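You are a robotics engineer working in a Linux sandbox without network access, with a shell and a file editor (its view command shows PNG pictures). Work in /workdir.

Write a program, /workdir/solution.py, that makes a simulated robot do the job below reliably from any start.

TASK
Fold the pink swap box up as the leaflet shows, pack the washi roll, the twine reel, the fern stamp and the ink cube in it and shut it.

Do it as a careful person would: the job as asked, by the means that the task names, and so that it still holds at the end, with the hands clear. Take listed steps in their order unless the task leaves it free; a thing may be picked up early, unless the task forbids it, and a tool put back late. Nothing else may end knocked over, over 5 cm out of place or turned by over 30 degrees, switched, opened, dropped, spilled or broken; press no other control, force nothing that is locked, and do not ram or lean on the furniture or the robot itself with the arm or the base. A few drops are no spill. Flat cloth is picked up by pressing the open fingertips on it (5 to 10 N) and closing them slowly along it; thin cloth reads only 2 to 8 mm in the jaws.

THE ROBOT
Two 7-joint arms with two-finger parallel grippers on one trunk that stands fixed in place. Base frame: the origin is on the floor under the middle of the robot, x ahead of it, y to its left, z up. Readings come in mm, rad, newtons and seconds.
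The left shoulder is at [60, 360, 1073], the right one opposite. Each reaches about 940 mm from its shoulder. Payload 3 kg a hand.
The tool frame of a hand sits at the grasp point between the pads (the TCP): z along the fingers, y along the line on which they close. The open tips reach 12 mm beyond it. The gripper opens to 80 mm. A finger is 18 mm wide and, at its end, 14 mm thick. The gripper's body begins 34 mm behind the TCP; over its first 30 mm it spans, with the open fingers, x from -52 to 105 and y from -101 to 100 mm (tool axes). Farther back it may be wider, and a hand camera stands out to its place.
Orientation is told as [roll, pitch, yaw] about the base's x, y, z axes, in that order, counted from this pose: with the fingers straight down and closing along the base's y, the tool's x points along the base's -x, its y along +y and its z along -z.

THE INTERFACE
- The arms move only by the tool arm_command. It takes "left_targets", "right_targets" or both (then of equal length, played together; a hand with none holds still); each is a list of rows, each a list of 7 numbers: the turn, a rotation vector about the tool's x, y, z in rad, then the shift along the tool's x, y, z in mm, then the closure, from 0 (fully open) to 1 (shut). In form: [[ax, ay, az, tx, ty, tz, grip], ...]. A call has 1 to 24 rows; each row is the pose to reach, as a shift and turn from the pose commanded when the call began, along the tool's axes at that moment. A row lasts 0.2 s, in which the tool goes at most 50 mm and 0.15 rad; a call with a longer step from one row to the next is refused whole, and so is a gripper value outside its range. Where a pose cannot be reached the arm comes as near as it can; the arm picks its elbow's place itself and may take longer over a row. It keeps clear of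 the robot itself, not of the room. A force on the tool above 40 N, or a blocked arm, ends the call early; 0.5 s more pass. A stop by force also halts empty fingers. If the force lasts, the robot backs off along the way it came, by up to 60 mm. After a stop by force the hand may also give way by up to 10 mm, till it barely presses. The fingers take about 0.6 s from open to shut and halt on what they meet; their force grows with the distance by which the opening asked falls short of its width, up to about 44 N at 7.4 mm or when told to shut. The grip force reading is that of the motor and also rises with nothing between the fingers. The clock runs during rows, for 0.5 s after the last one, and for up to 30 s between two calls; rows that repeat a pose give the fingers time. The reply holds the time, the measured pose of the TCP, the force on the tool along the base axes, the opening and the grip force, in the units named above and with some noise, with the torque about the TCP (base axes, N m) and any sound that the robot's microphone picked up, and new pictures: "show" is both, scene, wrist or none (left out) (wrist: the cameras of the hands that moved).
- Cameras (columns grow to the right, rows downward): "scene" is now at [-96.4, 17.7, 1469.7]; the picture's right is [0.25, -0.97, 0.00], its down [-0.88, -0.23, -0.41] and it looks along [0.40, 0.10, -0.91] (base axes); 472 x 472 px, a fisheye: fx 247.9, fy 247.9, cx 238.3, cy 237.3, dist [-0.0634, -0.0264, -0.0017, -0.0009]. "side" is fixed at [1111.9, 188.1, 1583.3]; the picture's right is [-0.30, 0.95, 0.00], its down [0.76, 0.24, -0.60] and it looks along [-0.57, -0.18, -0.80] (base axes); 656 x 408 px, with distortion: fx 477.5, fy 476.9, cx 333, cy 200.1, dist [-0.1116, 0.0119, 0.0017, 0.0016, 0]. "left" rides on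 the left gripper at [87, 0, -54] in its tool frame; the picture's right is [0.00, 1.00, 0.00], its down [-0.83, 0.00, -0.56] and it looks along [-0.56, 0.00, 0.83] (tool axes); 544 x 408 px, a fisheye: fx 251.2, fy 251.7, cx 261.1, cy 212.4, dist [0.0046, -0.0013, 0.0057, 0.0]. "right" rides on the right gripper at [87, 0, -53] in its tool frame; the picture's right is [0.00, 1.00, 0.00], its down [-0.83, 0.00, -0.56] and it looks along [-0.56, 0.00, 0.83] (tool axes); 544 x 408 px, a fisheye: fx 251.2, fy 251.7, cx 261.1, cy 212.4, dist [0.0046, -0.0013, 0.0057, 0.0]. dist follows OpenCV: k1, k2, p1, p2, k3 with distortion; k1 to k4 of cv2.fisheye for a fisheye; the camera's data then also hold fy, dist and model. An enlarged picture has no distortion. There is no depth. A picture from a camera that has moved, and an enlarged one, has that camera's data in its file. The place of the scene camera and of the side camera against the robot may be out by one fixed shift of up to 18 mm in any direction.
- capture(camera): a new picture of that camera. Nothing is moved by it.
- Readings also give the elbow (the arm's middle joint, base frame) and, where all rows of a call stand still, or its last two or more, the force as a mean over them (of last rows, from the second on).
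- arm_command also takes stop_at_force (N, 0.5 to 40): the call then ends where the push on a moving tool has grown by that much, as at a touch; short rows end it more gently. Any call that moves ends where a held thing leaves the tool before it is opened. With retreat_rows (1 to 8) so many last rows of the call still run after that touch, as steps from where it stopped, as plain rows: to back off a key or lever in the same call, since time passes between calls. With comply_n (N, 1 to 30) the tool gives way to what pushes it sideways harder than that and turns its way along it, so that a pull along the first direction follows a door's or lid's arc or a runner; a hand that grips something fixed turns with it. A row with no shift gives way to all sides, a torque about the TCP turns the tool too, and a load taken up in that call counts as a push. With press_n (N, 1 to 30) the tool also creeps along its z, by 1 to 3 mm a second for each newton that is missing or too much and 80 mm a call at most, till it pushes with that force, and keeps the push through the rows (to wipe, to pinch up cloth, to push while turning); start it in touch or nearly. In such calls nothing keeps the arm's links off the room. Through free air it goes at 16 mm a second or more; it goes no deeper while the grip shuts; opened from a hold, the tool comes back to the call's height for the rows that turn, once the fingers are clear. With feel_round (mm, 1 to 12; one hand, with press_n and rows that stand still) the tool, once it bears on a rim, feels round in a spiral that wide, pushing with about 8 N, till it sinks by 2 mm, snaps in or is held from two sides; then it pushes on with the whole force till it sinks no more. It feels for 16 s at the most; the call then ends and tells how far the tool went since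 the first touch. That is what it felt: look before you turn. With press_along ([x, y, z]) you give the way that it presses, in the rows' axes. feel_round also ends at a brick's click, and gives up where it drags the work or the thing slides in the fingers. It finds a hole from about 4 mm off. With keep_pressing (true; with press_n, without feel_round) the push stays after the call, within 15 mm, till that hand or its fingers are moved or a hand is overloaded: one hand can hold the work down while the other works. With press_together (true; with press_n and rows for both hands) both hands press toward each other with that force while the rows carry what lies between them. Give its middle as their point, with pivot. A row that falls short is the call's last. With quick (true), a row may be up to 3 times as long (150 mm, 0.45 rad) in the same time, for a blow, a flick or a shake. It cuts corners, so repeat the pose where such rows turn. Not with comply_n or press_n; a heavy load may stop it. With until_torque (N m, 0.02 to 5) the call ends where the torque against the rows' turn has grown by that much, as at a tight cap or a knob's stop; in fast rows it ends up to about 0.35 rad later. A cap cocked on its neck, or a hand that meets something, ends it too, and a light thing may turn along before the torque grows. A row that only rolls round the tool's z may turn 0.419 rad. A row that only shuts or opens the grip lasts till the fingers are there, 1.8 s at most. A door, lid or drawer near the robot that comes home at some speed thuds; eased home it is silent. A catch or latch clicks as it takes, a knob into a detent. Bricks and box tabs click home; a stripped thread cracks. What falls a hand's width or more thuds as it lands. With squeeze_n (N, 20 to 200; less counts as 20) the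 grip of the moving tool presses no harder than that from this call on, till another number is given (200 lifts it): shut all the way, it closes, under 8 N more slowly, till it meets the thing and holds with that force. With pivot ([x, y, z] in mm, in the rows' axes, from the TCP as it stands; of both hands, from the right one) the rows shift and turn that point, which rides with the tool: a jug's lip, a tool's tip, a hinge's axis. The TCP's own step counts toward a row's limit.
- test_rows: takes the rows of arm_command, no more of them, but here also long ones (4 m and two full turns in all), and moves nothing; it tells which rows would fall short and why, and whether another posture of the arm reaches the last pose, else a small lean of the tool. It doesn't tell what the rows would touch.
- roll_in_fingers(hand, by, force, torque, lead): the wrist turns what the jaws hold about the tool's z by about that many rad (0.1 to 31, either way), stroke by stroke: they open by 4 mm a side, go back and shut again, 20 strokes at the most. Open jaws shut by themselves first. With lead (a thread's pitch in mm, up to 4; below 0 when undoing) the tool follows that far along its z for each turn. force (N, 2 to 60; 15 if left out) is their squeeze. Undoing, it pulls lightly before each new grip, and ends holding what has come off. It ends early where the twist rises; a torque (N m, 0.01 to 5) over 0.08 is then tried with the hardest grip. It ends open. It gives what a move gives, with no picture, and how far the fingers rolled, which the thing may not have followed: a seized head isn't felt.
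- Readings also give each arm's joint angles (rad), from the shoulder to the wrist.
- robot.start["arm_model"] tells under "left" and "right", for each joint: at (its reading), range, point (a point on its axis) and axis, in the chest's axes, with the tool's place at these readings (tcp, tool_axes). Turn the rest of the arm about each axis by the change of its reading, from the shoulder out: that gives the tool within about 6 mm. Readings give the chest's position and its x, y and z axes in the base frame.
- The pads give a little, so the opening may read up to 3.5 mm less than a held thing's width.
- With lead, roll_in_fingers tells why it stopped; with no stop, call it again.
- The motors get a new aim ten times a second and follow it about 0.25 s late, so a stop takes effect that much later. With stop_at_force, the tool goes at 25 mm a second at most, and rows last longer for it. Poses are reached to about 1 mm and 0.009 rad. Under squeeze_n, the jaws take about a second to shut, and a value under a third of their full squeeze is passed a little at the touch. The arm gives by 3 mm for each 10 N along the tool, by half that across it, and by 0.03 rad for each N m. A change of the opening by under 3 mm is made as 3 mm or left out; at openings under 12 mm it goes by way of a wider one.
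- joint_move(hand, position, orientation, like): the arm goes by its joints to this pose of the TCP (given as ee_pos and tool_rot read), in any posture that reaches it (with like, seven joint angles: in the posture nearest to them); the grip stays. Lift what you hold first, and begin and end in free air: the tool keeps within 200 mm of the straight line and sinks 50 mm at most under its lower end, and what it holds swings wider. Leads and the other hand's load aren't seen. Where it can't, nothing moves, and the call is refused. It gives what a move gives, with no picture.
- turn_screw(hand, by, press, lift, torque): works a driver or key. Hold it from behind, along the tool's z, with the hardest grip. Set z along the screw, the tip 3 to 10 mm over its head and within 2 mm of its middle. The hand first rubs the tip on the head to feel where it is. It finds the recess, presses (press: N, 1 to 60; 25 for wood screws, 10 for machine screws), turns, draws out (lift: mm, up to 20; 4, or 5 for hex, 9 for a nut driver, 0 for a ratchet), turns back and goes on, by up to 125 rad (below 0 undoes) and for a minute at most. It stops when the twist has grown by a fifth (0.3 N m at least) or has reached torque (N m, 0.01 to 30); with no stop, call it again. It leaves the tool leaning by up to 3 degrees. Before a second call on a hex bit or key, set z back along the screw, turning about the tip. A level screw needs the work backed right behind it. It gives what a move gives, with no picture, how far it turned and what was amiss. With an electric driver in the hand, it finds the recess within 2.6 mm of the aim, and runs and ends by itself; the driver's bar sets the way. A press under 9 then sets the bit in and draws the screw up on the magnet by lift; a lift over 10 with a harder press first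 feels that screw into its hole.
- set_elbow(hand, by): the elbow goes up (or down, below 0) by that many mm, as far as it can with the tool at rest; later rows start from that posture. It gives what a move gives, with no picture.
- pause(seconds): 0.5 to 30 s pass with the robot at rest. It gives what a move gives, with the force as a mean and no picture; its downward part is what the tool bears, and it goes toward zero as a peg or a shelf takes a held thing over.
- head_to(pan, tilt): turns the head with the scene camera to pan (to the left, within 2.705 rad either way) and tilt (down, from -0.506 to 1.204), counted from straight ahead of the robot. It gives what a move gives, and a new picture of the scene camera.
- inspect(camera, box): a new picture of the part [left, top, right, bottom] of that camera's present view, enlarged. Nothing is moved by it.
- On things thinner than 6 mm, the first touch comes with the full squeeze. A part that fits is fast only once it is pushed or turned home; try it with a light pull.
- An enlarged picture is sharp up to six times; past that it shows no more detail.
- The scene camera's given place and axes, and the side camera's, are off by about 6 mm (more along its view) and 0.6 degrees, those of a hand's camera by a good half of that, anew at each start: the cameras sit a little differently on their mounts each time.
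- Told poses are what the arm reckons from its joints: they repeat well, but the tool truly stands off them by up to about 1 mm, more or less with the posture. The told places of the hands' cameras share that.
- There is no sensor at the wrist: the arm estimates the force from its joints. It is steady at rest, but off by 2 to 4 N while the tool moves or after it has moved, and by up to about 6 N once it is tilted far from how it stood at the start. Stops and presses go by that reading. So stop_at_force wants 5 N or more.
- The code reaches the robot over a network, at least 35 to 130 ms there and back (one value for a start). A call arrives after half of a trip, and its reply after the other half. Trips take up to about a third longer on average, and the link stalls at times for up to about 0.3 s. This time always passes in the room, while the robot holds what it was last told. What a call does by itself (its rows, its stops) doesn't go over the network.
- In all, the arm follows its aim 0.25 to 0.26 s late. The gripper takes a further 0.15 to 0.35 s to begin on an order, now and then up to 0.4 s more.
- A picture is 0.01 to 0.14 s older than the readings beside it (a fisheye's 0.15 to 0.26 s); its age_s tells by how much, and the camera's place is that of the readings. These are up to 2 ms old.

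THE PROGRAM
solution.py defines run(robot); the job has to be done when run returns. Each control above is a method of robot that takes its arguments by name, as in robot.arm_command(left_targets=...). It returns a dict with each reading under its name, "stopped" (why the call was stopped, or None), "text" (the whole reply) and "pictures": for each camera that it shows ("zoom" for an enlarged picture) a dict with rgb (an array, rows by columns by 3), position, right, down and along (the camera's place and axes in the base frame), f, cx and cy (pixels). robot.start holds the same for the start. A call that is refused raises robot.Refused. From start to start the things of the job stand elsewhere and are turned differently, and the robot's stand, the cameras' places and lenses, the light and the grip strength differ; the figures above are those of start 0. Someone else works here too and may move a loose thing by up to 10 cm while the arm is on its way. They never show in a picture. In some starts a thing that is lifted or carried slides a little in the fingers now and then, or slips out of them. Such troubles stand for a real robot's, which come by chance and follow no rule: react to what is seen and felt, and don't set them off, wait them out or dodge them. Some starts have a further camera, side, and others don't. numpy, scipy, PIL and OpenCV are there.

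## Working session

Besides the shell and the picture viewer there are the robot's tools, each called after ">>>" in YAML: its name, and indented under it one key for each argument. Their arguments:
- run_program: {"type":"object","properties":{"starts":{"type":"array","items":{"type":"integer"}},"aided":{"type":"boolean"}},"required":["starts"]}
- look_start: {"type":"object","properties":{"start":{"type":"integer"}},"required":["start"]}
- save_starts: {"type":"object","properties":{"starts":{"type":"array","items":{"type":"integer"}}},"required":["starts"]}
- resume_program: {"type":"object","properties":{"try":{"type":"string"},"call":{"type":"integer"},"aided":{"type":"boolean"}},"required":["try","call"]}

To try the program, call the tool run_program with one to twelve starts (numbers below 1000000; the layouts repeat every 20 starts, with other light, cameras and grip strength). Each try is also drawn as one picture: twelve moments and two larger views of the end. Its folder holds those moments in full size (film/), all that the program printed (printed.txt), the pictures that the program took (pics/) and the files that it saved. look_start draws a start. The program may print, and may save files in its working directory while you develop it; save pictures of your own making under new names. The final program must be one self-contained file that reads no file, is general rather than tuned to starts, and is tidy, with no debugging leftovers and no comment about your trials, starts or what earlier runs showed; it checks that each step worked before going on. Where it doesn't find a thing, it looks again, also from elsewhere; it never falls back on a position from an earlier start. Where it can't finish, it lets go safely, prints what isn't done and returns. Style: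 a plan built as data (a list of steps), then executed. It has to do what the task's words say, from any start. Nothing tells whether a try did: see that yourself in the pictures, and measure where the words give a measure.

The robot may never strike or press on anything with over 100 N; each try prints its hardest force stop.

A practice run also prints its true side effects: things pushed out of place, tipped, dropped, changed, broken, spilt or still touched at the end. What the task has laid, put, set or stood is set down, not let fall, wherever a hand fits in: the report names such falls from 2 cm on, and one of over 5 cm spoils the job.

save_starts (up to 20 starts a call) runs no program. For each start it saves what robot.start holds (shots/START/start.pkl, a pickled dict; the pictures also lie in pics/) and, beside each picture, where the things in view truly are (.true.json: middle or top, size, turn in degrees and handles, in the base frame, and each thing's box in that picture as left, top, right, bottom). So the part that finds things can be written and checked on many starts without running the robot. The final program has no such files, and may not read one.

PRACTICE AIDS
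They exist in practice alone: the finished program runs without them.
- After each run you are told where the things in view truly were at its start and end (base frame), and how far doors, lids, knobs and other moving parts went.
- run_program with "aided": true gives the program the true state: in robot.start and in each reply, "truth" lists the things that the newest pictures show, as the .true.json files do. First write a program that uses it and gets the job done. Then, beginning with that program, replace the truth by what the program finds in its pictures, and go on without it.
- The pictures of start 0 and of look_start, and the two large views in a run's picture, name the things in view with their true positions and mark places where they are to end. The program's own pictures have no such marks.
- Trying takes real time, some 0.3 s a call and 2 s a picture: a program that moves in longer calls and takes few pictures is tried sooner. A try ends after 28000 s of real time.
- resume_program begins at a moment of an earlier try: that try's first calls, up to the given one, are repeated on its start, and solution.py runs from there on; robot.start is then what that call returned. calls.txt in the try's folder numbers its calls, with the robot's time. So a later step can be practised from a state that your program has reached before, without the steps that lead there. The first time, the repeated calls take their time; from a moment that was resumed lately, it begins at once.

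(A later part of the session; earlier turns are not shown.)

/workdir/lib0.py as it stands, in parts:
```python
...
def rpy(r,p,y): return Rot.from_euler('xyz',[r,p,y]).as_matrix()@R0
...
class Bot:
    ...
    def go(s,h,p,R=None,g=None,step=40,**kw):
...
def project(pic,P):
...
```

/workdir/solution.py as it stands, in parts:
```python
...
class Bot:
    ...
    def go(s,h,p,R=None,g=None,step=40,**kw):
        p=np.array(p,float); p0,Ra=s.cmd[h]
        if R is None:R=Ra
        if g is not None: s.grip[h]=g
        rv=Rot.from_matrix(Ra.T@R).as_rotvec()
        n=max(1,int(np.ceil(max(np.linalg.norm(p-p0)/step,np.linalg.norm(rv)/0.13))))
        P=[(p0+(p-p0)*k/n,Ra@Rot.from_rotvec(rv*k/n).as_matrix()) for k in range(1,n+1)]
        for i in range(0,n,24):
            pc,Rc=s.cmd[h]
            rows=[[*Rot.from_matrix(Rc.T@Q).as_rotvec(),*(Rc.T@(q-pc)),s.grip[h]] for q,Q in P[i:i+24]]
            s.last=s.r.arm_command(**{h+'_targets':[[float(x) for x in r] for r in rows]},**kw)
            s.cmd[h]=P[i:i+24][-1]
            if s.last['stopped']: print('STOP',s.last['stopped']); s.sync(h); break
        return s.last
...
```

View /workdir/my/blank.png

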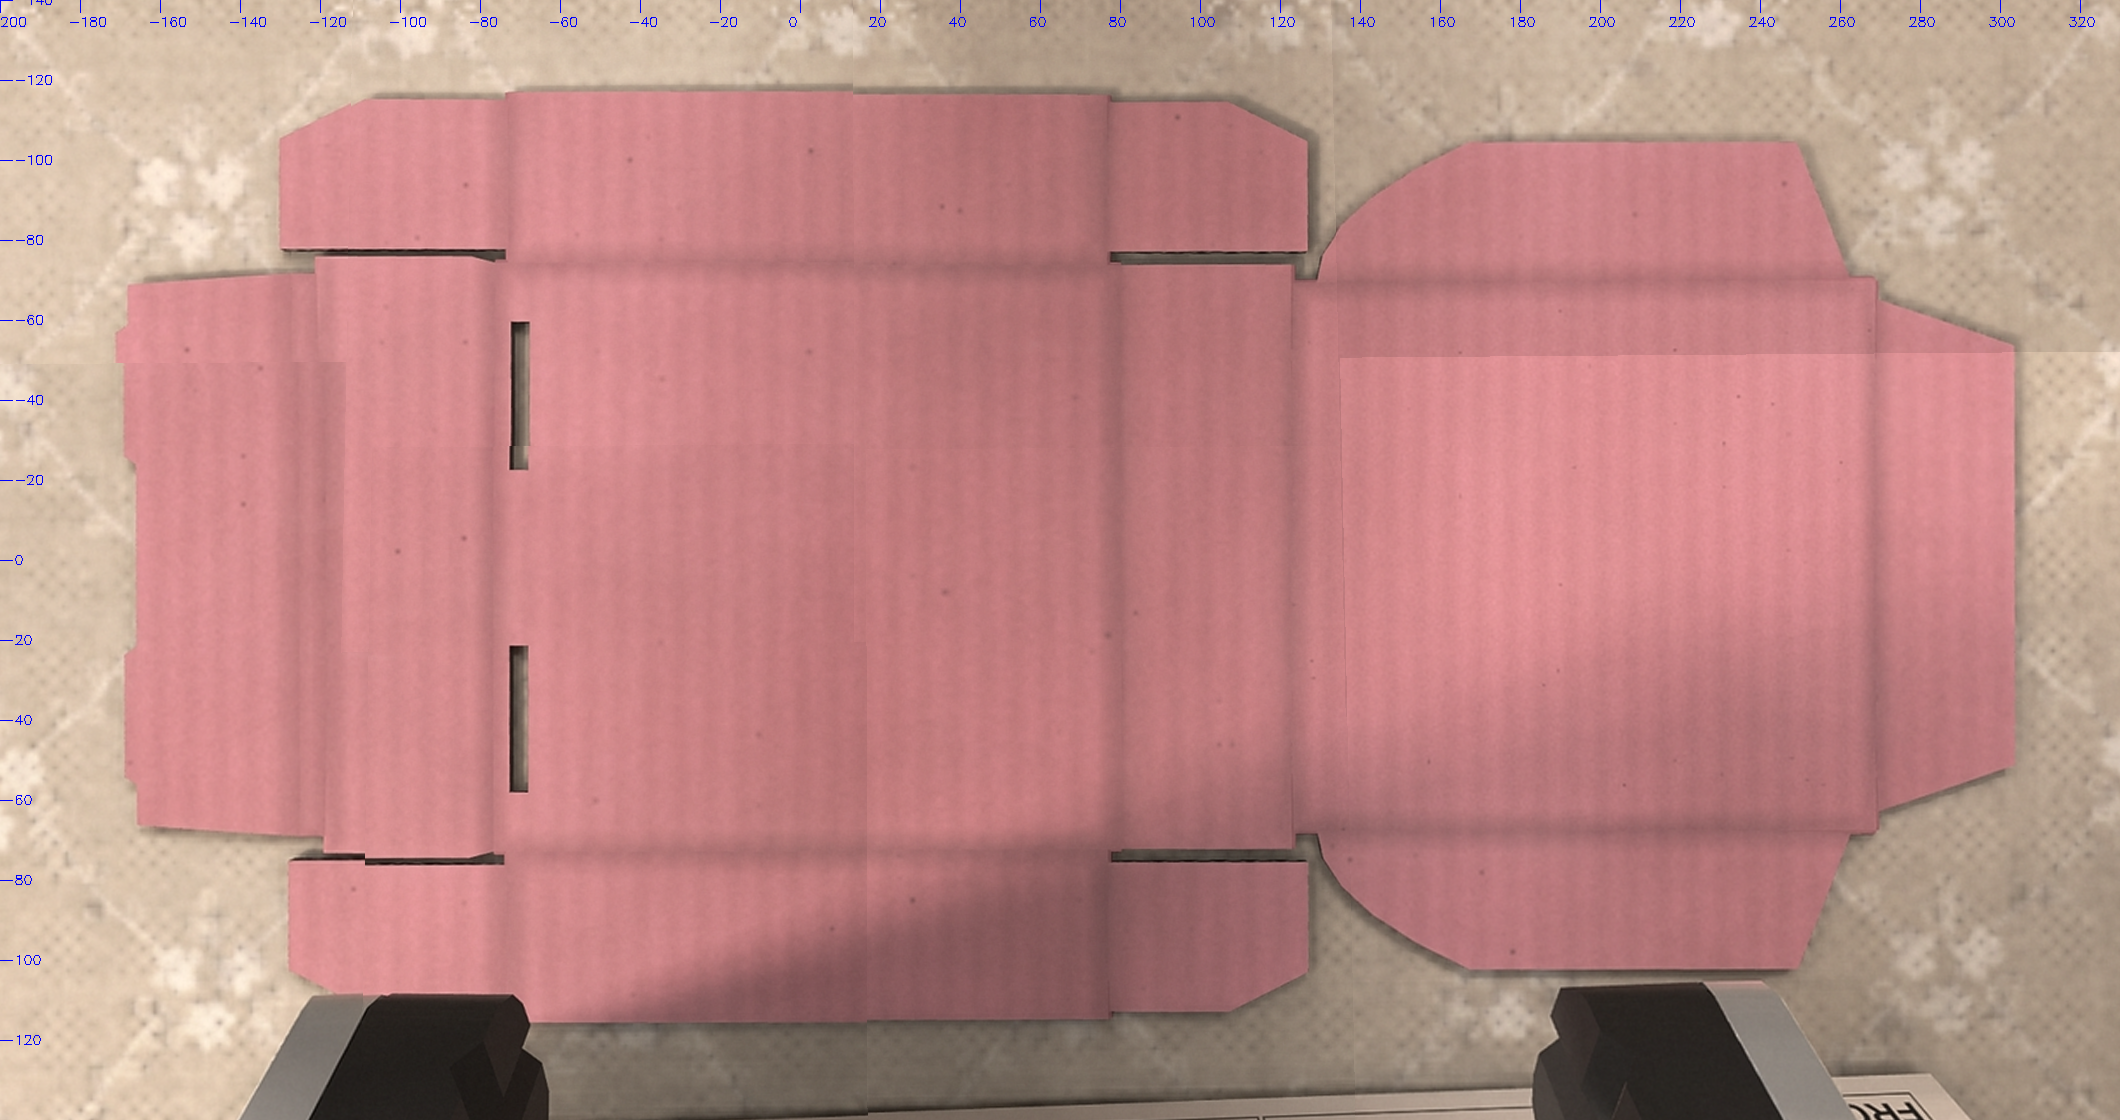

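```bash
cd /workdir; cat >> lib0.py <<'EOF'
def zoom(robot,cam,pic,P,half):
    u,v=project(pic,P)[0]
    h,w=pic['rgb'].shape[:2]
    u=min(max(u,half),w-half); v=min(max(v,half),h-half)
    return robot.inspect(camera=cam,box=[int(u-half),int(v-half),int(u+half),int(v+half)])
EOF
cat lib0.py > solution.py; cat >> solution.py <<'EOF'
def run(robot):
    b=Bot(robot)
    # right camera looks along +y, horizontally
    b.go('right',[480,-200,1040])
    Rr=Rot.from_euler('z',np.pi/2).as_matrix()@rpy(0,-0.98,0)
    r=b.go('right',[480,-100,1020],Rr); print(r['text'])
    for yaw,g in ((0,0),(np.pi/2,0),(np.pi/2,1),(0,1)):
        b.go('left',[480,130,1000],rpy(0,0,-yaw),g=g)
        r=b.go('left',[480,130,1000],rpy(0,0,-yaw),g=g)
        print(r['left_ee_pos'],r['left_tool_rot'],r['left_width'])
        pic=robot.capture(camera='right')['pictures']['right']
        zoom(robot,'right',pic,[480,130,1090],120)
        zoom(robot,'right',pic,[480,130,1010],45)
EOF
```

```text
(no output)
```

>>> run_program:
  starts: [0]

```text
start 0: the program ran to its end; ended at 18 s after 22 calls; force stops 0; side effects: none; picture: runs/004_start0/film.png
truly, at the start (base frame, mm): pink swap box middle [646.0, 144.0, 761.0], turned -1.0 degrees; washi roll middle [679.0, -223.0, 774.0], turned -100.0 degrees; pink swap box inside top [646.0, 146.0, 763.0], turned -1.0 degrees; twine reel middle [665.0, -301.0, 779.0], turned -100.0 degrees; fern stamp middle [601.0, -209.0, 775.0], turned -96.0 degrees; ink cube middle [587.0, -287.0, 774.0], turned -105.0 degrees; pink swap box back wall middle [647.0, 245.0, 761.0], turned to -0.0 degrees (shut 90.0, open 0.0); box leaflet middle [855.0, 217.0, 883.0], turned -89.0 degrees; pink swap box right side middle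 [742.0, 143.0, 761.0], turned to 0.0 degrees (shut 90.0, open 0.0); pink swap box left side middle [551.0, 145.0, 761.0], turned to 0.0 degrees (shut 90.0, open 0.0); pink swap box right back ear middle [743.0, 243.0, 761.0], turned to 0.0 degrees (shut 90.0, open 0.0); pink swap box left back ear middle [552.0, 245.0, 761.0], turned to 0.0 degrees (shut 90.0, open 0.0); pink swap box front wall middle [645.0, 43.0, 761.0], turned to -0.0 degrees (shut 90.0, open 0.0); pink swap box lid middle [648.0, 340.0, 761.0], turned to 0.0 degrees (shut 90.0, open 0.0); pink swap box wall top middle [645.0, 19.0, 761.0], turned to 0.0 degrees (shut 90.0, open 0.0); pink swap box right lid wing middle [734.0, 342.0, 761.0], turned to 0.0 degrees (shut 90.0, open 0.0)
truly, at the end (base frame, mm): pink swap box middle [646.0, 144.0, 761.0], turned -1.0 degrees; washi roll middle [679.0, -223.0, 774.0], turned -100.0 degrees; pink swap box inside top [646.0, 146.0, 763.0], turned -1.0 degrees; twine reel middle [665.0, -301.0, 779.0], turned -100.0 degrees; fern stamp middle [601.0, -209.0, 775.0], turned -96.0 degrees; ink cube middle [587.0, -287.0, 774.0], turned -105.0 degrees; pink swap box left side middle [551.0, 145.0, 761.0], turned to 0.0 degrees (shut 90.0, open 0.0); pink swap box left front ear middle [550.0, 42.0, 761.0], turned to -0.0 degrees (shut 90.0, open 0.0); pink swap box left back ear middle [552.0, 245.0, 761.0], turned to 0.0 degrees (shut 90.0, open 0.0); pink swap box front wall middle [645.0, 43.0, 761.0], turned to -0.0 degrees (shut 90.0, open 0.0); pink swap box wall top middle [645.0, 19.0, 761.0], turned to 0.0 degrees (shut 90.0, open 0.0); pink swap box back wall middle [647.0, 245.0, 761.0], turned to -0.0 degrees (shut 90.0, open 0.0); pink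 swap box inner wall middle [645.0, -6.0, 761.0], turned to 0.0 degrees (shut 90.0, open 0.0); pink swap box left lid wing middle [563.0, 344.0, 761.0], turned to 0.0 degrees (shut 90.0, open 0.0); cream goods tray middle [633.0, -255.0, 766.0], turned -100.0 degrees; pink swap box right side middle [742.0, 143.0, 761.0], turned to 0.0 degrees (shut 90.0, open 0.0)
truly, parts that move: pink swap box back wall turns from 90 (shut) to 0 (open) degrees: -0 at the start, -0 to -0 on the way, -0 at the end; pink swap box right side turns from 90 (shut) to 0 (open) degrees: 0 at the start, 0 to 0 on the way, 0 at the end; pink swap box left side turns from 90 (shut) to 0 (open) degrees: 0 at the start, 0 to 0 on the way, 0 at the end; pink swap box right back ear turns from 90 (shut) to 0 (open) degrees: 0 at the start, 0 to 0 on the way, 0 at the end; pink swap box left back ear turns from 90 (shut) to 0 (open) degrees: 0 at the start, 0 to 0 on the way, 0 at the end; pink swap box front wall turns from 90 (shut) to 0 (open) degrees: -0 at the start, -0 to -0 on the way, -0 at the end; pink swap box lid turns from 90 (shut) to 0 (open) degrees: 0 at the start, 0 to 0 on the way, 0 at the end; pink swap box wall top turns from 90 (shut) to 0 (open) degrees: 0 at the start, 0 to 0 on the way, 0 at the end
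t: 4.5
left_ee_pos: [649.0, 189.8, 1011.7]
left_tool_rot: [0.0, 0.0, 0.0]
left_contact_force: [1.2, -0.2, -1.0]
left_wrist_torque: [0.0, 0.17, -0.15]
left_width: 79.9
left_grasp_force: 0.1
left_joint angles: [0.209, 0.251, 0.077, 1.897, -0.023, 0.995, 0.297]
left_elbow: [213.0, 321.0, 1359.0]
right_ee_pos: [479.7, -99.9, 1021.0]
right_tool_rot: [-0.011, -0.986, 1.583]
right_contact_force: [1.6, -1.0, -1.2]
right_wrist_torque: [-0.21, -0.01, 0.17]
right_width: 79.9
right_grasp_force: 0.1
right_joint angles: [0.744, -0.141, -0.41, 2.505, 1.293, 0.902, -2.19]
right_elbow: [105.0, -363.9, 1397.0]
right joints allow a turn about the tool's z of: [4.189, -1.396]
chest position: [-0.3, -0.0, 1073.1]
chest axes: [[1.0, 0.0, 0.0001], [0.0, 1.0, 0.0], [-0.0001, 0.0, 1.0]]
head pan, tilt: [0.257, 1.145]
[480.1, 130.0, 999.6] [0.0, 0.0, 0.0] 79.9
[480.4, 130.2, 999.9] [-0.003, 0.002, -1.573] 79.9
[480.4, 130.2, 999.9] [-0.003, 0.002, -1.573] 0.0
[480.3, 130.0, 999.9] [-0.002, -0.002, -0.002] 0.0
```

```bash
cd /workdir; cat > sheet.py <<'EOF'
import sys,glob,re
from PIL import Image,ImageDraw
# usage: sheet.py run cols width pattern [first last]
run=sys.argv[1]
if not run.startswith('runs/'): run=sorted(glob.glob(f'runs/{run}*'))[-1] if run!='last' else sorted(glob.glob('runs/*'),key=lambda s:int(s.split('/')[1].split('_')[0]))[-1]
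cols=int(sys.argv[2]); w=int(sys.argv[3]); pat=sys.argv[4]
fs=[f for f in sorted(glob.glob(run+'/pics/*.png')+glob.glob(run+'/*.png')+glob.glob(run+'/*.jpg')+glob.glob(run+'/files/*.*g')) if re.search(pat,f.split('/')[-1])]
if len(sys.argv)>5: fs=fs[int(sys.argv[5]):int(sys.argv[6]) if len(sys.argv)>6 else None]
ims=[Image.open(f).convert('RGB') for f in fs]
h=max(int(w*i.height/i.width) for i in ims)
M=Image.new('RGB',(w*min(cols,len(ims)),h*((len(ims)+cols-1)//cols)))
for i,(f,im) in enumerate(zip(fs,ims)):
    im=im.resize((w,int(w*im.height/im.width)),Image.LANCZOS); d=ImageDraw.Draw(im); t=f.split('/')[-1][:-4]; d.rectangle([0,0,7*len(t),12],fill=(0,0,0)); d.text((2,0),t,fill=(255,255,0))
    M.paste(im,((i%cols)*w,(i//cols)*h))
M.save('my/sheet.png'); print(run,len(ims),M.size)
EOF
python3 sheet.py 004 4 500 zoom
```

```text
runs/004_start0 8 (2000, 1000)
```

View /workdir/my/sheet.png

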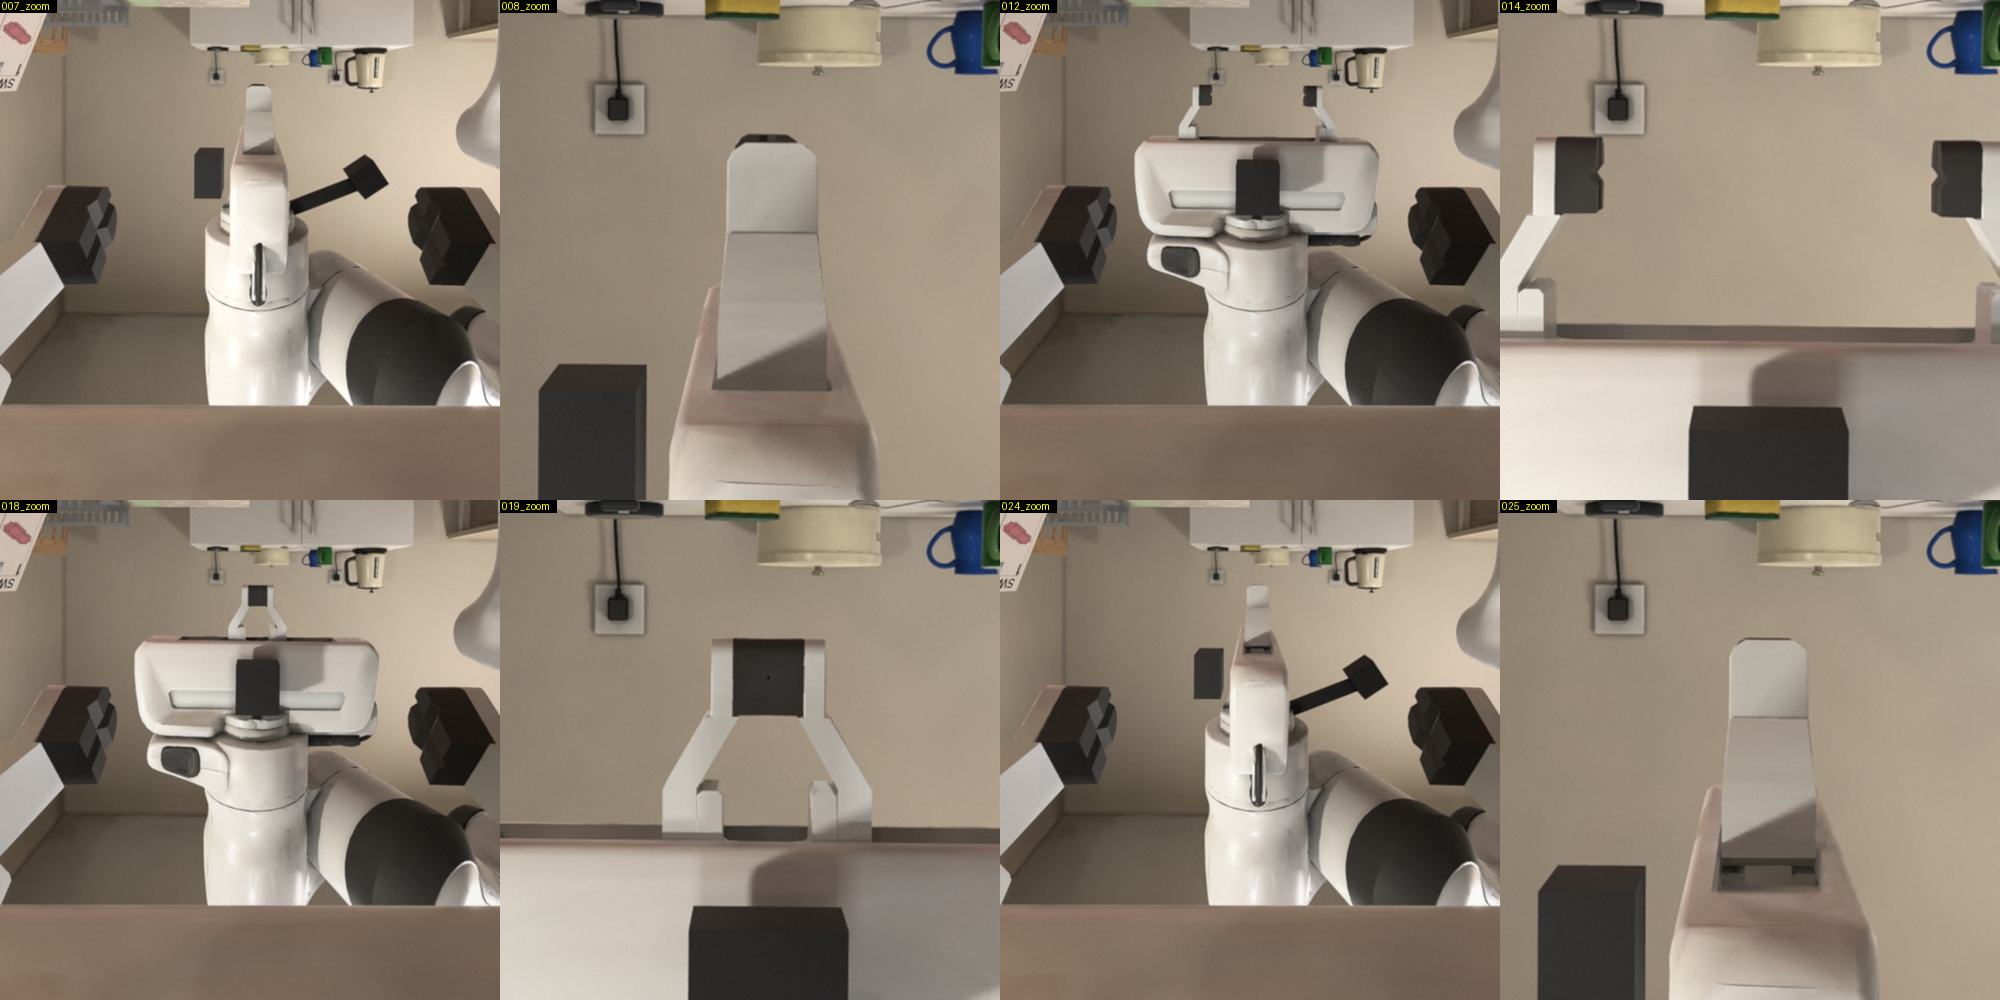

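```bash
cd /workdir; cat > lib1.py <<'EOF'
import numpy as np, cv2, time, json
from scipy.spatial.transform import Rotation as Rot
from PIL import Image
np.set_printoptions(precision=1,suppress=True,linewidth=200)
R0=np.diag([-1.,1.,-1.]); D=np.pi/180
def rpy(r,p,y): return Rot.from_euler('xyz',[r,p,y]).as_matrix()@R0
def rot(ax,deg): return Rot.from_euler(ax,deg,degrees=True).as_matrix()
def V(*a): return np.array(a,float)
def down(yaw=0,lean=0,toward=0):
    """fingers down, turned by yaw; the wrist leans by lean toward the heading"""
    a=V(-np.sin(toward*D),np.cos(toward*D),0)
    return Rot.from_rotvec(a*lean*D).as_matrix()@rot('z',yaw)@R0
def project(pic,P):
    P=np.atleast_2d(np.array(P,float))-np.array(pic['position'])
    x,y,z=P@np.array(pic['right']),P@np.array(pic['down']),P@np.array(pic['along'])
    f=pic['f']; fy=pic.get('fy',f); m=pic.get('model')
    if m=='fisheye':
        r=np.hypot(x,y)+1e-9; th=np.arctan2(r,z); k=pic['dist']
        d=th*(1+k[0]*th**2+k[1]*th**4+k[2]*th**6+k[3]*th**8)
        u,v=x/r*d,y/r*d
    else:
        u,v=x/z,y/z
        if m is not None:
            k1,k2,p1,p2,k3=pic['dist']; r2=u*u+v*v; g=1+k1*r2+k2*r2**2+k3*r2**3
            u,v=u*g+2*p1*u*v+p2*(r2+2*u*u),v*g+p1*(r2+2*v*v)+2*p2*u*v
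    return np.stack([f*u+pic['cx'],fy*v+pic['cy']],1)
class Bot:
    def __init__(s,robot):
        s.r=robot; s.last=robot.start; s.cmd={}; s.grip={}; s.pics=dict(robot.start.get('pictures') or {}); s.T={}; s.n=0
        s.o=V(0,0,0); s.B=np.eye(3)
        for h in('left','right'):
            s.sync(h); w=s.last[h+'_width']; s.grip[h]=1-w/80 if 1<w<79 else float(w<=1)
        s.note(s.last)
    def note(s,r):
        t=r.get('truth')
        if t:
            s.fresh={}
            for x in (t['things'] if isinstance(t,dict) else t): s.fresh[x['name'].replace('pink swap box','box').replace('box ','')]=x
            s.T.update(s.fresh)
        s.pics.update(r.get('pictures') or {})
    def frame(s):
        t=s.T['box']; s.o=V(*t['centre'][:2],760); yaw=t['yaw']
        s.B=rot('z',yaw)
    def sync(s,h): s.cmd[h]=(np.array(s.last[h+'_ee_pos'],float),rpy(*s.last[h+'_tool_rot']))
    def W(s,p,R,pt=(0,0,12)):
        Rw=s.B@R; return s.o+s.B@V(*p)-Rw@V(*pt),Rw
    def tip(s,h,pt=(0,0,12)):
        return s.B.T@(V(*s.last[h+'_ee_pos'])+rpy(*s.last[h+'_tool_rot'])@V(*pt)-s.o)
    def F(s,h): return s.B.T@V(*s.last[h+'_contact_force'])
    def run(s,paths,step=40,astep=0.13,hold=0,**kw):
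        """paths: hand -> list of (p,R[,g]) in world; all of equal length"""
        rows={h:[] for h in paths}; cur={h:(*s.cmd[h],s.grip[h]) for h in paths}
        for k in range(len(next(iter(paths.values())))):
            n=1;seg={}
            for h in paths:
                w=paths[h][k]; p0,Ra,g0=cur[h]; g=w[2] if len(w)>2 and w[2] is not None else g0
                rv=Rot.from_matrix(Ra.T@w[1]).as_rotvec(); seg[h]=(p0,Ra,g0,w[0]-p0,rv,g); cur[h]=(w[0],w[1],g)
                n=max(n,int(np.ceil(max(np.linalg.norm(w[0]-p0)/step,np.linalg.norm(rv)/astep)-1e-6)))
            for h,(p0,Ra,g0,dp,rv,g) in seg.items():
                rows[h]+=[(p0+dp*i/n,Ra@Rot.from_rotvec(rv*i/n).as_matrix(),g0+(g-g0)*i/n) for i in range(1,n+1)]
        for h in rows: rows[h]+=[rows[h][-1]]*hold
        N=len(next(iter(rows.values())))
        for i in range(0,N,24):
            a={}
            for h in rows:
                pc,Rc=s.cmd[h]
                a[h+'_targets']=[[float(x) for x in (*Rot.from_matrix(Rc.T@Q).as_rotvec(),*(Rc.T@(q-pc)),min(1,max(0,g)))] for q,Q,g in rows[h][i:i+24]]
            s.last=s.r.arm_command(**a,**kw); s.note(s.last)
            for h in rows: s.cmd[h]=rows[h][i:i+24][-1][:2]; s.grip[h]=rows[h][i:i+24][-1][2]
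            ex=[l for l in s.last['text'].split('\n') if not l.startswith(('t:','left_','right_','chest','head','left joints','right joints'))]
            if ex: print('   >>',ex)
            if s.last['stopped'] or 'press_n' in kw or 'comply_n' in kw:
                for h in rows: s.sync(h)
                if s.last['stopped']: print('   STOP',s.last['stopped']); break
        for h in rows:
            e=np.linalg.norm(V(*s.last[h+'_ee_pos'])-s.cmd[h][0])
            if e>4: print('   OFF',h,round(e,1))
        return s.last
    def go(s,h,p,R,g=None,pt=(0,0,12),**kw): return s.run({h:[(*s.W(p,R,pt),g)]},**kw)
    def path(s,h,L,pt=(0,0,12),**kw): return s.run({h:[(*s.W(w[0],w[1],pt),w[2] if len(w)>2 else None) for w in L]},**kw)
    def zoom(s,cam,p=(0,0,20),half=130,name=None):
        if cam in('left','right'):
            s.note(s.r.capture(camera=cam))
        pic=s.pics[cam]; P=s.o+s.B@V(*p)
        u,v=project(pic,P)[0]; half=half*pic['f']/np.linalg.norm(P-pic['position'])
        h,w=pic['rgb'].shape[:2]; half=min(half,h/2-1)
        u=min(max(u,half),w-half); v=min(max(v,half),h-half)
        r=s.r.inspect(camera=cam,box=[int(u-half),int(v-half),int(u+half),int(v+half)]); s.note(r)
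        return r['pictures']['zoom']
    def angles(s):
        return ' '.join(f"{k.replace('right ','R').replace('left ','L').replace(' ','')}={v['now']:.0f}" for k,v in sorted(s.fresh.items()) if 'now' in v and abs(v['now'])>0.4)+(f" | box {s.fresh['box']['centre']} {s.fresh['box']['yaw']} tilt {s.fresh['box']['tilt']}" if 'box' in s.fresh else '')
    def say(s,tag,*hs):
        print(f"{s.last['t']:.1f}",tag,*[f"{h[0]} tip{s.tip(h)} F{s.F(h)} w{s.last[h+'_width']}" for h in hs or('left','right')],s.angles())
EOF
cat lib1.py > solution.py; cat >> solution.py <<'EOF'
def run(robot):
    b=Bot(robot); b.frame(); print(type(robot.start['truth']))
    b.go('left',(-150,120,250),down(0),g=1)
    H=down(0,30,-90)
    b.go('right',(30,-40,150),H,g=1)
    b.go('right',(30,-40,12),H)
    b.go('right',(30,-40,-2),H,step=2,stop_at_force=6); b.say('touch')
    b.run({'right':[b.cmd['right']]},hold=6,press_n=12,keep_pressing=True,press_along=list(b.cmd['right'][1].T@V(0,0,-1))); b.say('press')
    Wk=down(0)
    b.go('left',(-135,40,100),Wk)
    b.go('left',(-135,40,8),Wk)
    b.go('left',(-135,40,-3),Wk,step=1,stop_at_force=6); b.say('table')
    b.zoom('side')
    b.go('left',(-135,40,0.7),Wk,hold=2); b.say('up')
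    for x in (-128,-126,-125,-124,-123,-122):
        b.go('left',(x,40,0.7),Wk,step=1,hold=2); b.say('in')
    for z in (3,6,9,12):
        b.go('left',(-122+z*z/84,40,z),Wk,step=1,hold=2); b.say('lift')
    b.zoom('side'); b.say('pic')
    b.zoom('left',(-100,40,0),60)
EOF
```

```text
(no output)
```

>>> run_program:
  starts: [0]
  aided: true

```text
start 0: the program ran to its end; ended at 32 s after 23 calls; force stops 0; side effects: swap box is still touched; swap box inner is still touched; picture: runs/005_start0/film.png
truly, at the start (base frame, mm): pink swap box middle [646.0, 144.0, 761.0], turned -1.0 degrees; washi roll middle [679.0, -223.0, 774.0], turned -100.0 degrees; pink swap box inside top [646.0, 146.0, 763.0], turned -1.0 degrees; twine reel middle [665.0, -301.0, 779.0], turned -100.0 degrees; fern stamp middle [601.0, -209.0, 775.0], turned -96.0 degrees; ink cube middle [587.0, -287.0, 774.0], turned -105.0 degrees; pink swap box back wall middle [647.0, 245.0, 761.0], turned to -0.0 degrees (shut 90.0, open 0.0); box leaflet middle [855.0, 217.0, 883.0], turned -89.0 degrees; pink swap box right side middle [742.0, 143.0, 761.0], turned to 0.0 degrees (shut 90.0, open 0.0); pink swap box left side middle [551.0, 145.0, 761.0], turned to 0.0 degrees (shut 90.0, open 0.0); pink swap box right back ear middle [743.0, 243.0, 761.0], turned to 0.0 degrees (shut 90.0, open 0.0); pink swap box left back ear middle [552.0, 245.0, 761.0], turned to 0.0 degrees (shut 90.0, open 0.0); pink swap box front wall middle [645.0, 43.0, 761.0], turned to -0.0 degrees (shut 90.0, open 0.0); pink swap box lid middle [648.0, 340.0, 761.0], turned to 0.0 degrees (shut 90.0, open 0.0); pink swap box wall top middle [645.0, 19.0, 761.0], turned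 to 0.0 degrees (shut 90.0, open 0.0); pink swap box right lid wing middle [734.0, 342.0, 761.0], turned to 0.0 degrees (shut 90.0, open 0.0)
truly, at the end (base frame, mm): pink swap box middle [649.0, 144.0, 761.0], turned -1.0 degrees; washi roll middle [679.0, -223.0, 774.0], turned -100.0 degrees; pink swap box inside top [649.0, 146.0, 763.0], turned -1.0 degrees; twine reel middle [665.0, -301.0, 779.0], turned -100.0 degrees; fern stamp middle [601.0, -209.0, 775.0], turned -96.0 degrees; ink cube middle [587.0, -287.0, 774.0], turned -105.0 degrees; pink swap box left side middle [553.0, 146.0, 762.0], turned to 1.4 degrees (shut 90.0, open 0.0); pink swap box front wall middle [647.0, 43.0, 762.0], turned to 0.0 degrees (shut 90.0, open 0.0); pink swap box left back ear middle [556.0, 246.0, 762.0], turned to 0.0 degrees (shut 90.0, open 0.0); pink swap box right side middle [745.0, 142.0, 762.0], turned to 0.0 degrees (shut 90.0, open 0.0); pink swap box wall top middle [646.0, 19.0, 761.0], turned to -0.0 degrees (shut 90.0, open 0.0); pink swap box right front ear middle [742.0, 39.0, 762.0], turned to 0.0 degrees (shut 90.0, open 0.0); pink swap box inner wall middle [646.0, -6.0, 761.0], turned to 0.0 degrees (shut 90.0, open 0.0); pink swap box left front ear middle [551.0, 44.0, 762.0], turned to 0.0 degrees (shut 90.0, open 0.0); pink swap box back wall middle [651.0, 245.0, 761.0], turned to 0.0 degrees (shut 90.0, open 0.0); pink swap box right back ear middle [747.0, 242.0, 762.0], turned to 0.0 degrees (shut 90.0, open 0.0)
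truly, parts that move: pink swap box back wall turns from 90 (shut) to 0 (open) degrees: -0 at the start, -0 to -0 on the way, 0 at the end; pink swap box right side turns from 90 (shut) to 0 (open) degrees: 0 at the start, 0 to 0 on the way, 0 at the end; pink swap box left side turns from 90 (shut) to 0 (open) degrees: 0 at the start, 0 to 1.4 on the way, 1.4 at the end; pink swap box right back ear turns from 90 (shut) to 0 (open) degrees: 0 at the start, 0 to 0 on the way, 0 at the end; pink swap box left back ear turns from 90 (shut) to 0 (open) degrees: 0 at the start, 0 to 0 on the way, 0 at the end; pink swap box front wall turns from 90 (shut) to 0 (open) degrees: -0 at the start, -0 to -0 on the way, 0 at the end; pink swap box lid turns from 90 (shut) to 0 (open) degrees: 0 at the start, 0 to 0 on the way, 0 at the end; pink swap box wall top turns from 90 (shut) to 0 (open) degrees: 0 at the start, 0 to 0 on the way, -0 at the end
ox [646.0, 144.0, 762.0] -1.0 tilt 0
9.6 press l tip[-150.2  119.8  249.8] F[-0.2  0.5 -0.8] w0.0 r tip[ 30.5 -39.7   8.5] F[-3.4 -2.7 11.6] w0.0  | box [646.0, 144.0, 761.0] -1.0 tilt 0
   >> ["stopped in row 11 (left hand): the force on the tool changed by as much as was asked; the commanded pose now lies on the row's line, as far along as the tool got"]
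   STOP stopped in row 11 (left hand): the force on the tool changed by as much as was asked; the commanded pose now lies on the row's line, as far along as the tool got
15.2 table l tip[-135.9   40.9    0.3] F[ 0.  -0.3 -1.1] w0.0 r tip[ 30.7 -39.6   8.5] F[-1.3 -1.5 11.7] w0.0  | box [647.0, 144.0, 761.0] -1.0 tilt 0
16.5 up l tip[-134.9   39.8    0.4] F[-0.7 -0.4 -0.9] w0.0 r tip[ 30.7 -39.6   8.5] F[-1.2 -1.3 11.8] w0.0  | box [647.0, 144.0, 761.0] -1.0 tilt 0
18.9 in l tip[-127.5   39.5    0.6] F[ 0.2 -0.4  0. ] w0.0 r tip[ 30.7 -39.6   8.5] F[-1.4 -1.3 12.4] w0.0  | box [647.0, 144.0, 761.0] -1.0 tilt 0
20.2 in l tip[-125.8   40.2    1. ] F[ 0.1 -1.   0.2] w0.0 r tip[ 30.7 -39.6   8.5] F[-1.1 -1.3 11.9] w0.0  | box [647.0, 144.0, 761.0] -1.0 tilt 0
21.4 in l tip[-125.1   39.8    0.5] F[-1.7 -0.4 -0.4] w0.0 r tip[ 30.9 -39.6   8.5] F[-0.6 -0.9 11.8] w0.0  | box [647.0, 144.0, 761.0] -1.0 tilt 0
22.6 in l tip[-124.3   40.     0.4] F[-2.6  0.6  0.4] w0.0 r tip[ 31.4 -39.8   8.6] F[-1.  -1.1 12. ] w0.0  | box [647.0, 144.0, 761.0] -1.0 tilt 0
23.7 in l tip[-123.4   40.     0.4] F[-3.2  1.8  0.3] w0.0 r tip[ 32.3 -40.1   8.7] F[ 0.4 -0.9 11.5] w0.0  | box [648.0, 144.0, 761.0] -1.0 tilt 0
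24.9 in l tip[-122.4   40.     0.6] F[-4.2  1.2  1. ] w0.0 r tip[ 32.8 -40.3   8.7] F[ 1.  -0.8 11.4] w0.0  | box [649.0, 144.0, 761.0] -1.0 tilt 0
26.5 lift l tip[-122.3   39.9    2.2] F[-2.8 -0.3 -0.7] w0.0 r tip[ 32.8 -40.3   8.7] F[ 0.9 -0.8 11.5] w0.0 Lside=1 | box [649.0, 144.0, 761.0] -1.0 tilt 0
28.2 lift l tip[-121.6   39.5    5.6] F[-0.   0.2 -0.8] w0.0 r tip[ 32.8 -40.3   8.7] F[ 0.9 -0.9 11.4] w0.0 Lside=1 | box [649.0, 144.0, 761.0] -1.0 tilt 0
30.0 lift l tip[-121.1   39.9    8.8] F[ 0.5  0.6 -1.4] w0.0 r tip[ 32.8 -40.3   8.7] F[ 0.9 -1.  11.6] w0.0 Lside=1 | box [649.0, 144.0, 761.0] -1.0 tilt 0
31.8 lift l tip[-119.8   40.1   11.8] F[-0.6  0.5 -0.6] w0.0 r tip[ 32.7 -40.3   8.7] F[ 1.1 -0.8 11.1] w0.0 Lside=1 | box [649.0, 144.0, 761.0] -1.0 tilt 0
31.8 pic l tip[-119.8   40.1   11.8] F[-0.6  0.5 -0.6] w0.0 r tip[ 32.7 -40.3   8.7] F[ 1.1 -0.8 11.1] w0.0 Lside=1 | box [649.0, 144.0, 761.0] -1.0 tilt 0
```

```bash
cd /workdir; head -8 runs/005_start0/printed.txt; python3 sheet.py last 4 480 'zoom|02._left'
```

```text
<class 'list'>
   >> ["stopped in row 5 (right hand): the force on the tool changed by as much as was asked; the commanded pose now lies on the row's line, as far along as the tool got"]
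   STOP stopped in row 5 (right hand): the force on the tool changed by as much as was asked; the commanded pose now lies on the row's line, as far along as the tool got
7.7 touch l tip[-149.9  119.9  249.6] F[-0.   0.6 -0.7] w0.0 r tip[ 30.9 -39.6   9.5] F[ 0.9 -1.8  0.7] w0.0  | box [646.0, 144.0, 762.0] -1.0 tilt 0
9.6 press l tip[-150.2  119.8  249.8] F[-0.2  0.5 -0.8] w0.0 r tip[ 30.5 -39.7   8.5] F[-3.4 -2.7 11.6] w0.0  | box [646.0, 144.0, 761.0] -1.0 tilt 0
   >> ["stopped in row 11 (left hand): the force on the tool changed by as much as was asked; the commanded pose now lies on the row's line, as far along as the tool got"]
   STOP stopped in row 11 (left hand): the force on the tool changed by as much as was asked; the commanded pose now lies on the row's line, as far along as the tool got
15.2 table l tip[-135.9   40.9    0.3] F[ 0.  -0.3 -1.1] w0.0 r tip[ 30.7 -39.6   8.5] F[-1.3 -1.5 11.7] w0.0  | box [647.0, 144.0, 761.0] -1.0 tilt 0
runs/005_start0 4 (1920, 480)
```

View /workdir/my/sheet.png

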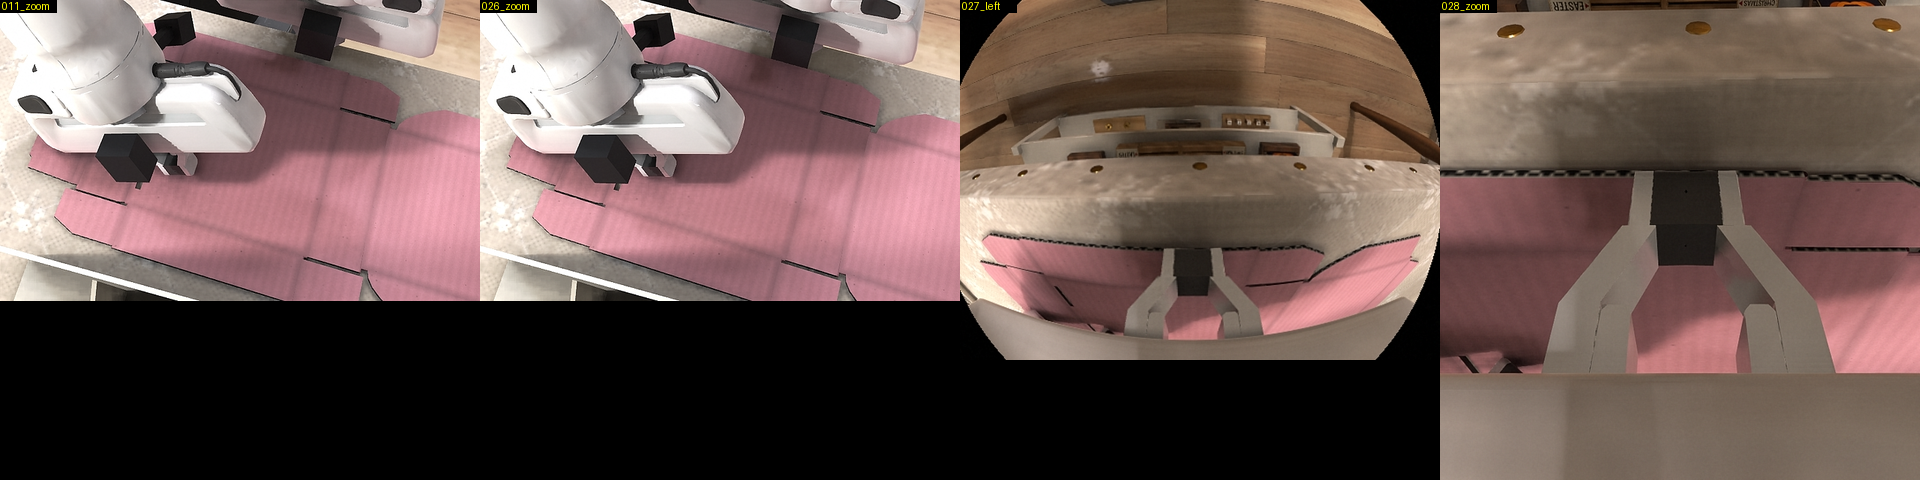

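```bash
cd /workdir; sed -i "s/={v\['now'\]:.0f}/={v['now']:.1f}/" lib1.py
cat >> lib1.py <<'EOF'
    def along(s,h,d): return [float(x) for x in s.cmd[h][1].T@s.B@V(*d)]
    def hold(s,h,n=20):
        s.run({h:[s.cmd[h]]},hold=8,press_n=n,keep_pressing=True,press_along=s.along(h,(0,0,-1)))
EOF
sed -i "s/if ex: print('   >>',ex)/ex=[l for l in ex if not l.startswith('stopped')]\n            if ex: print('   >>',ex)/; s/print('   STOP',s.last\['stopped'\])/print('   STOP',s.last['stopped'][:90])/" lib1.py
cat lib1.py > solution.py; cat >> solution.py <<'EOF'
def run(robot):
    b=Bot(robot); b.frame()
    b.go('left',(-150,120,250),down(0),g=1)
    H=down(0,30,-90)
    b.go('right',(30,-40,150),H,g=1)
    b.go('right',(30,-40,12),H)
    b.go('right',(30,-40,-2),H,step=2,stop_at_force=6); b.say('touch')
    b.hold('right',25); b.say('press')
    Wk=down(0)
    b.go('left',(-135,40,100),Wk)
    b.go('left',(-130,40,8),Wk)
    b.zoom('side')
    b.go('left',(-127,40,0.5),Wk,hold=2); b.say('up')
    b.run({'left':[b.cmd['left']]},hold=8,press_n=8,press_along=b.along('left',(1,0,0))); b.say('push')
    for z in (2,4,6,9,12,16,20,25):
        p=b.tip('left'); p[2]=z
        b.go('left',p,Wk,step=1,hold=1,press_n=8,press_along=b.along('left',(1,0,0))); b.say('lift')
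        if z>4 and b.T['left side']['now']<3: break
    b.zoom('side'); b.say('pic')
    b.zoom('left',(-100,40,0),60)
EOF
```

```text
(no output)
```

>>> run_program:
  starts: [0]
  aided: true

```text
start 0: the program ran to its end; ended at 21 s after 16 calls; force stops 0; side effects: swap box is still touched; swap box inner is still touched; picture: runs/006_start0/film.png
truly, at the start (base frame, mm): pink swap box middle [646.0, 144.0, 761.0], turned -1.0 degrees; washi roll middle [679.0, -223.0, 774.0], turned -100.0 degrees; pink swap box inside top [646.0, 146.0, 763.0], turned -1.0 degrees; twine reel middle [665.0, -301.0, 779.0], turned -100.0 degrees; fern stamp middle [601.0, -209.0, 775.0], turned -96.0 degrees; ink cube middle [587.0, -287.0, 774.0], turned -105.0 degrees; pink swap box back wall middle [647.0, 245.0, 761.0], turned to -0.0 degrees (shut 90.0, open 0.0); box leaflet middle [855.0, 217.0, 883.0], turned -89.0 degrees; pink swap box right side middle [742.0, 143.0, 761.0], turned to 0.0 degrees (shut 90.0, open 0.0); pink swap box left side middle [551.0, 145.0, 761.0], turned to 0.0 degrees (shut 90.0, open 0.0); pink swap box right back ear middle [743.0, 243.0, 761.0], turned to 0.0 degrees (shut 90.0, open 0.0); pink swap box left back ear middle [552.0, 245.0, 761.0], turned to 0.0 degrees (shut 90.0, open 0.0); pink swap box front wall middle [645.0, 43.0, 761.0], turned to -0.0 degrees (shut 90.0, open 0.0); pink swap box lid middle [648.0, 340.0, 761.0], turned to 0.0 degrees (shut 90.0, open 0.0); pink swap box wall top middle [645.0, 19.0, 761.0], turned to 0.0 degrees (shut 90.0, open 0.0); pink swap box right lid wing middle [734.0, 342.0, 761.0], turned to 0.0 degrees (shut 90.0, open 0.0)
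truly, at the end (base frame, mm): pink swap box middle [650.0, 145.0, 761.0], turned -2.0 degrees; washi roll middle [679.0, -223.0, 774.0], turned -100.0 degrees; pink swap box inside top [650.0, 146.0, 763.0], turned -2.0 degrees; twine reel middle [665.0, -301.0, 779.0], turned -100.0 degrees; fern stamp middle [601.0, -209.0, 775.0], turned -96.0 degrees; ink cube middle [587.0, -287.0, 774.0], turned -105.0 degrees; pink swap box left side middle [555.0, 147.0, 762.0], turned to 1.3 degrees (shut 90.0, open 0.0); pink swap box front wall middle [647.0, 44.0, 761.0], turned to -0.0 degrees (shut 90.0, open 0.0); pink swap box left back ear middle [558.0, 247.0, 762.0], turned to 0.0 degrees (shut 90.0, open 0.0); pink swap box right side middle [746.0, 142.0, 762.0], turned to 0.0 degrees (shut 90.0, open 0.0); pink swap box wall top middle [647.0, 19.0, 761.0], turned to -0.1 degrees (shut 90.0, open 0.0); pink swap box right front ear middle [743.0, 39.0, 762.0], turned to 0.0 degrees (shut 90.0, open 0.0); pink swap box inner wall middle [646.0, -6.0, 761.0], turned to 0.1 degrees (shut 90.0, open 0.0); pink swap box back wall middle [653.0, 245.0, 761.0], turned to 0.0 degrees (shut 90.0, open 0.0); pink swap box left front ear middle [552.0, 45.0, 762.0], turned to 0.0 degrees (shut 90.0, open 0.0); pink swap box right back ear middle [748.0, 242.0, 762.0], turned to 0.0 degrees (shut 90.0, open 0.0)
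truly, parts that move: pink swap box back wall turns from 90 (shut) to 0 (open) degrees: -0 at the start, -0 to -0 on the way, 0 at the end; pink swap box right side turns from 90 (shut) to 0 (open) degrees: 0 at the start, 0 to 0 on the way, 0 at the end; pink swap box left side turns from 90 (shut) to 0 (open) degrees: 0 at the start, 0 to 2.1 on the way, 1.3 at the end; pink swap box right back ear turns from 90 (shut) to 0 (open) degrees: 0 at the start, 0 to 0 on the way, 0 at the end; pink swap box left back ear turns from 90 (shut) to 0 (open) degrees: 0 at the start, 0 to 0 on the way, 0 at the end; pink swap box front wall turns from 90 (shut) to 0 (open) degrees: -0 at the start, -0 to -0 on the way, -0 at the end; pink swap box lid turns from 90 (shut) to 0 (open) degrees: 0 at the start, 0 to 0 on the way, 0 at the end; pink swap box wall top turns from 90 (shut) to 0 (open) degrees: 0 at the start, -0.1 to 0 on the way, -0.1 at the end
   STOP stopped in row 5 (right hand): the force on the tool changed by as much as was asked; the 
7.7 touch l tip[-149.9  119.9  249.6] F[-0.   0.6 -0.7] w0.0 r tip[ 30.9 -39.6   9.5] F[ 0.9 -1.8  0.7] w0.0  | box [646.0, 144.0, 762.0] -1.0 tilt 0
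10.0 press l tip[-150.6  119.9  250.1] F[-0.1  0.4 -0.7] w0.0 r tip[ 30.9 -39.8   7.3] F[-5.7 -3.5 24.4] w0.0  | box [647.0, 144.0, 761.0] -1.0 tilt 0
14.8 up l tip[-126.8   40.9    0.2] F[-0.3  0.9  0.2] w0.0 r tip[ 31.1 -39.8   7.3] F[-5.6 -3.5 24.3] w0.0  | box [647.0, 144.0, 761.0] -1.0 tilt 0
17.1 push l tip[-123.3   41.3    0.4] F[-7.2  2.3  3.4] w0.0 r tip[ 32.3 -39.9   7.6] F[-3.7 -1.8 24.5] w0.0  | box [648.0, 145.0, 761.0] -1.0 tilt 0
18.3 lift l tip[-122.7   41.6    0.5] F[-5.5  1.1 -0.6] w0.0 r tip[ 32.7 -40.    7.6] F[-3.2 -1.9 24.6] w0.0  | box [649.0, 145.0, 761.0] -1.0 tilt 0
19.8 lift l tip[-121.4   41.1    3.7] F[-6.5  1.8 -1.2] w0.0 r tip[ 33.6 -39.8   7.6] F[-1.4 -1.3 24. ] w0.0 Lside=2.1 | box [650.0, 145.0, 761.0] -2.0 tilt 0
21.2 lift l tip[-116.3   41.4    7.2] F[-0.2  0.1  0.4] w0.0 r tip[ 33.8 -39.9   7.6] F[-1.1 -1.3 24.4] w0.0 Lside=1.3 | box [650.0, 145.0, 761.0] -2.0 tilt 0
21.2 pic l tip[-116.3   41.4    7.2] F[-0.2  0.1  0.4] w0.0 r tip[ 33.8 -39.9   7.6] F[-1.1 -1.3 24.4] w0.0 Lside=1.3 | box [650.0, 145.0, 761.0] -2.0 tilt 0
```

```bash
cd /workdir; cat lib1.py > solution.py; cat >> solution.py <<'EOF'
def run(robot):
    b=Bot(robot); b.frame()
    b.go('left',(-80,0,150),down(-90),g=0.1)
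    # yaw -90: tool y -> +x ; inner finger is at +y
    w=72; lean=2
    R=down(-90,lean,180)
    pt=(0,w/2,12)
    b.go('left',(-48,0,8),R,pt=pt)
    b.zoom('side')
    b.go('left',(-48,0,-2),R,pt=pt,step=1,stop_at_force=6); b.say('touch','left')
    b.run({'left':[b.cmd['left']]},hold=6,press_n=12); b.say('press','left')
    for w,lean in ((66,2),(62,2),(62,4),(59,6),(59,8),(56,11),(53,15),(49,20),(45,25),(41,30)):
        p=b.B.T@(b.cmd['left'][0]+b.cmd['left'][1]@V(0,80*(1-b.grip['left'])/2,12)-b.o)
        dw=80*(1-b.grip['left'])-w
        b.go('left',p+V(-dw/2,0,0),down(-90,lean,180),g=1-w/80,pt=(0,w/2,12),astep=0.02,hold=2); b.say(f'w{w} lean{lean} {p}','left')
    b.zoom('side'); b.say('pic')
    b.zoom('left',(-90,0,10),60)
EOF
```

```text
(no output)
```

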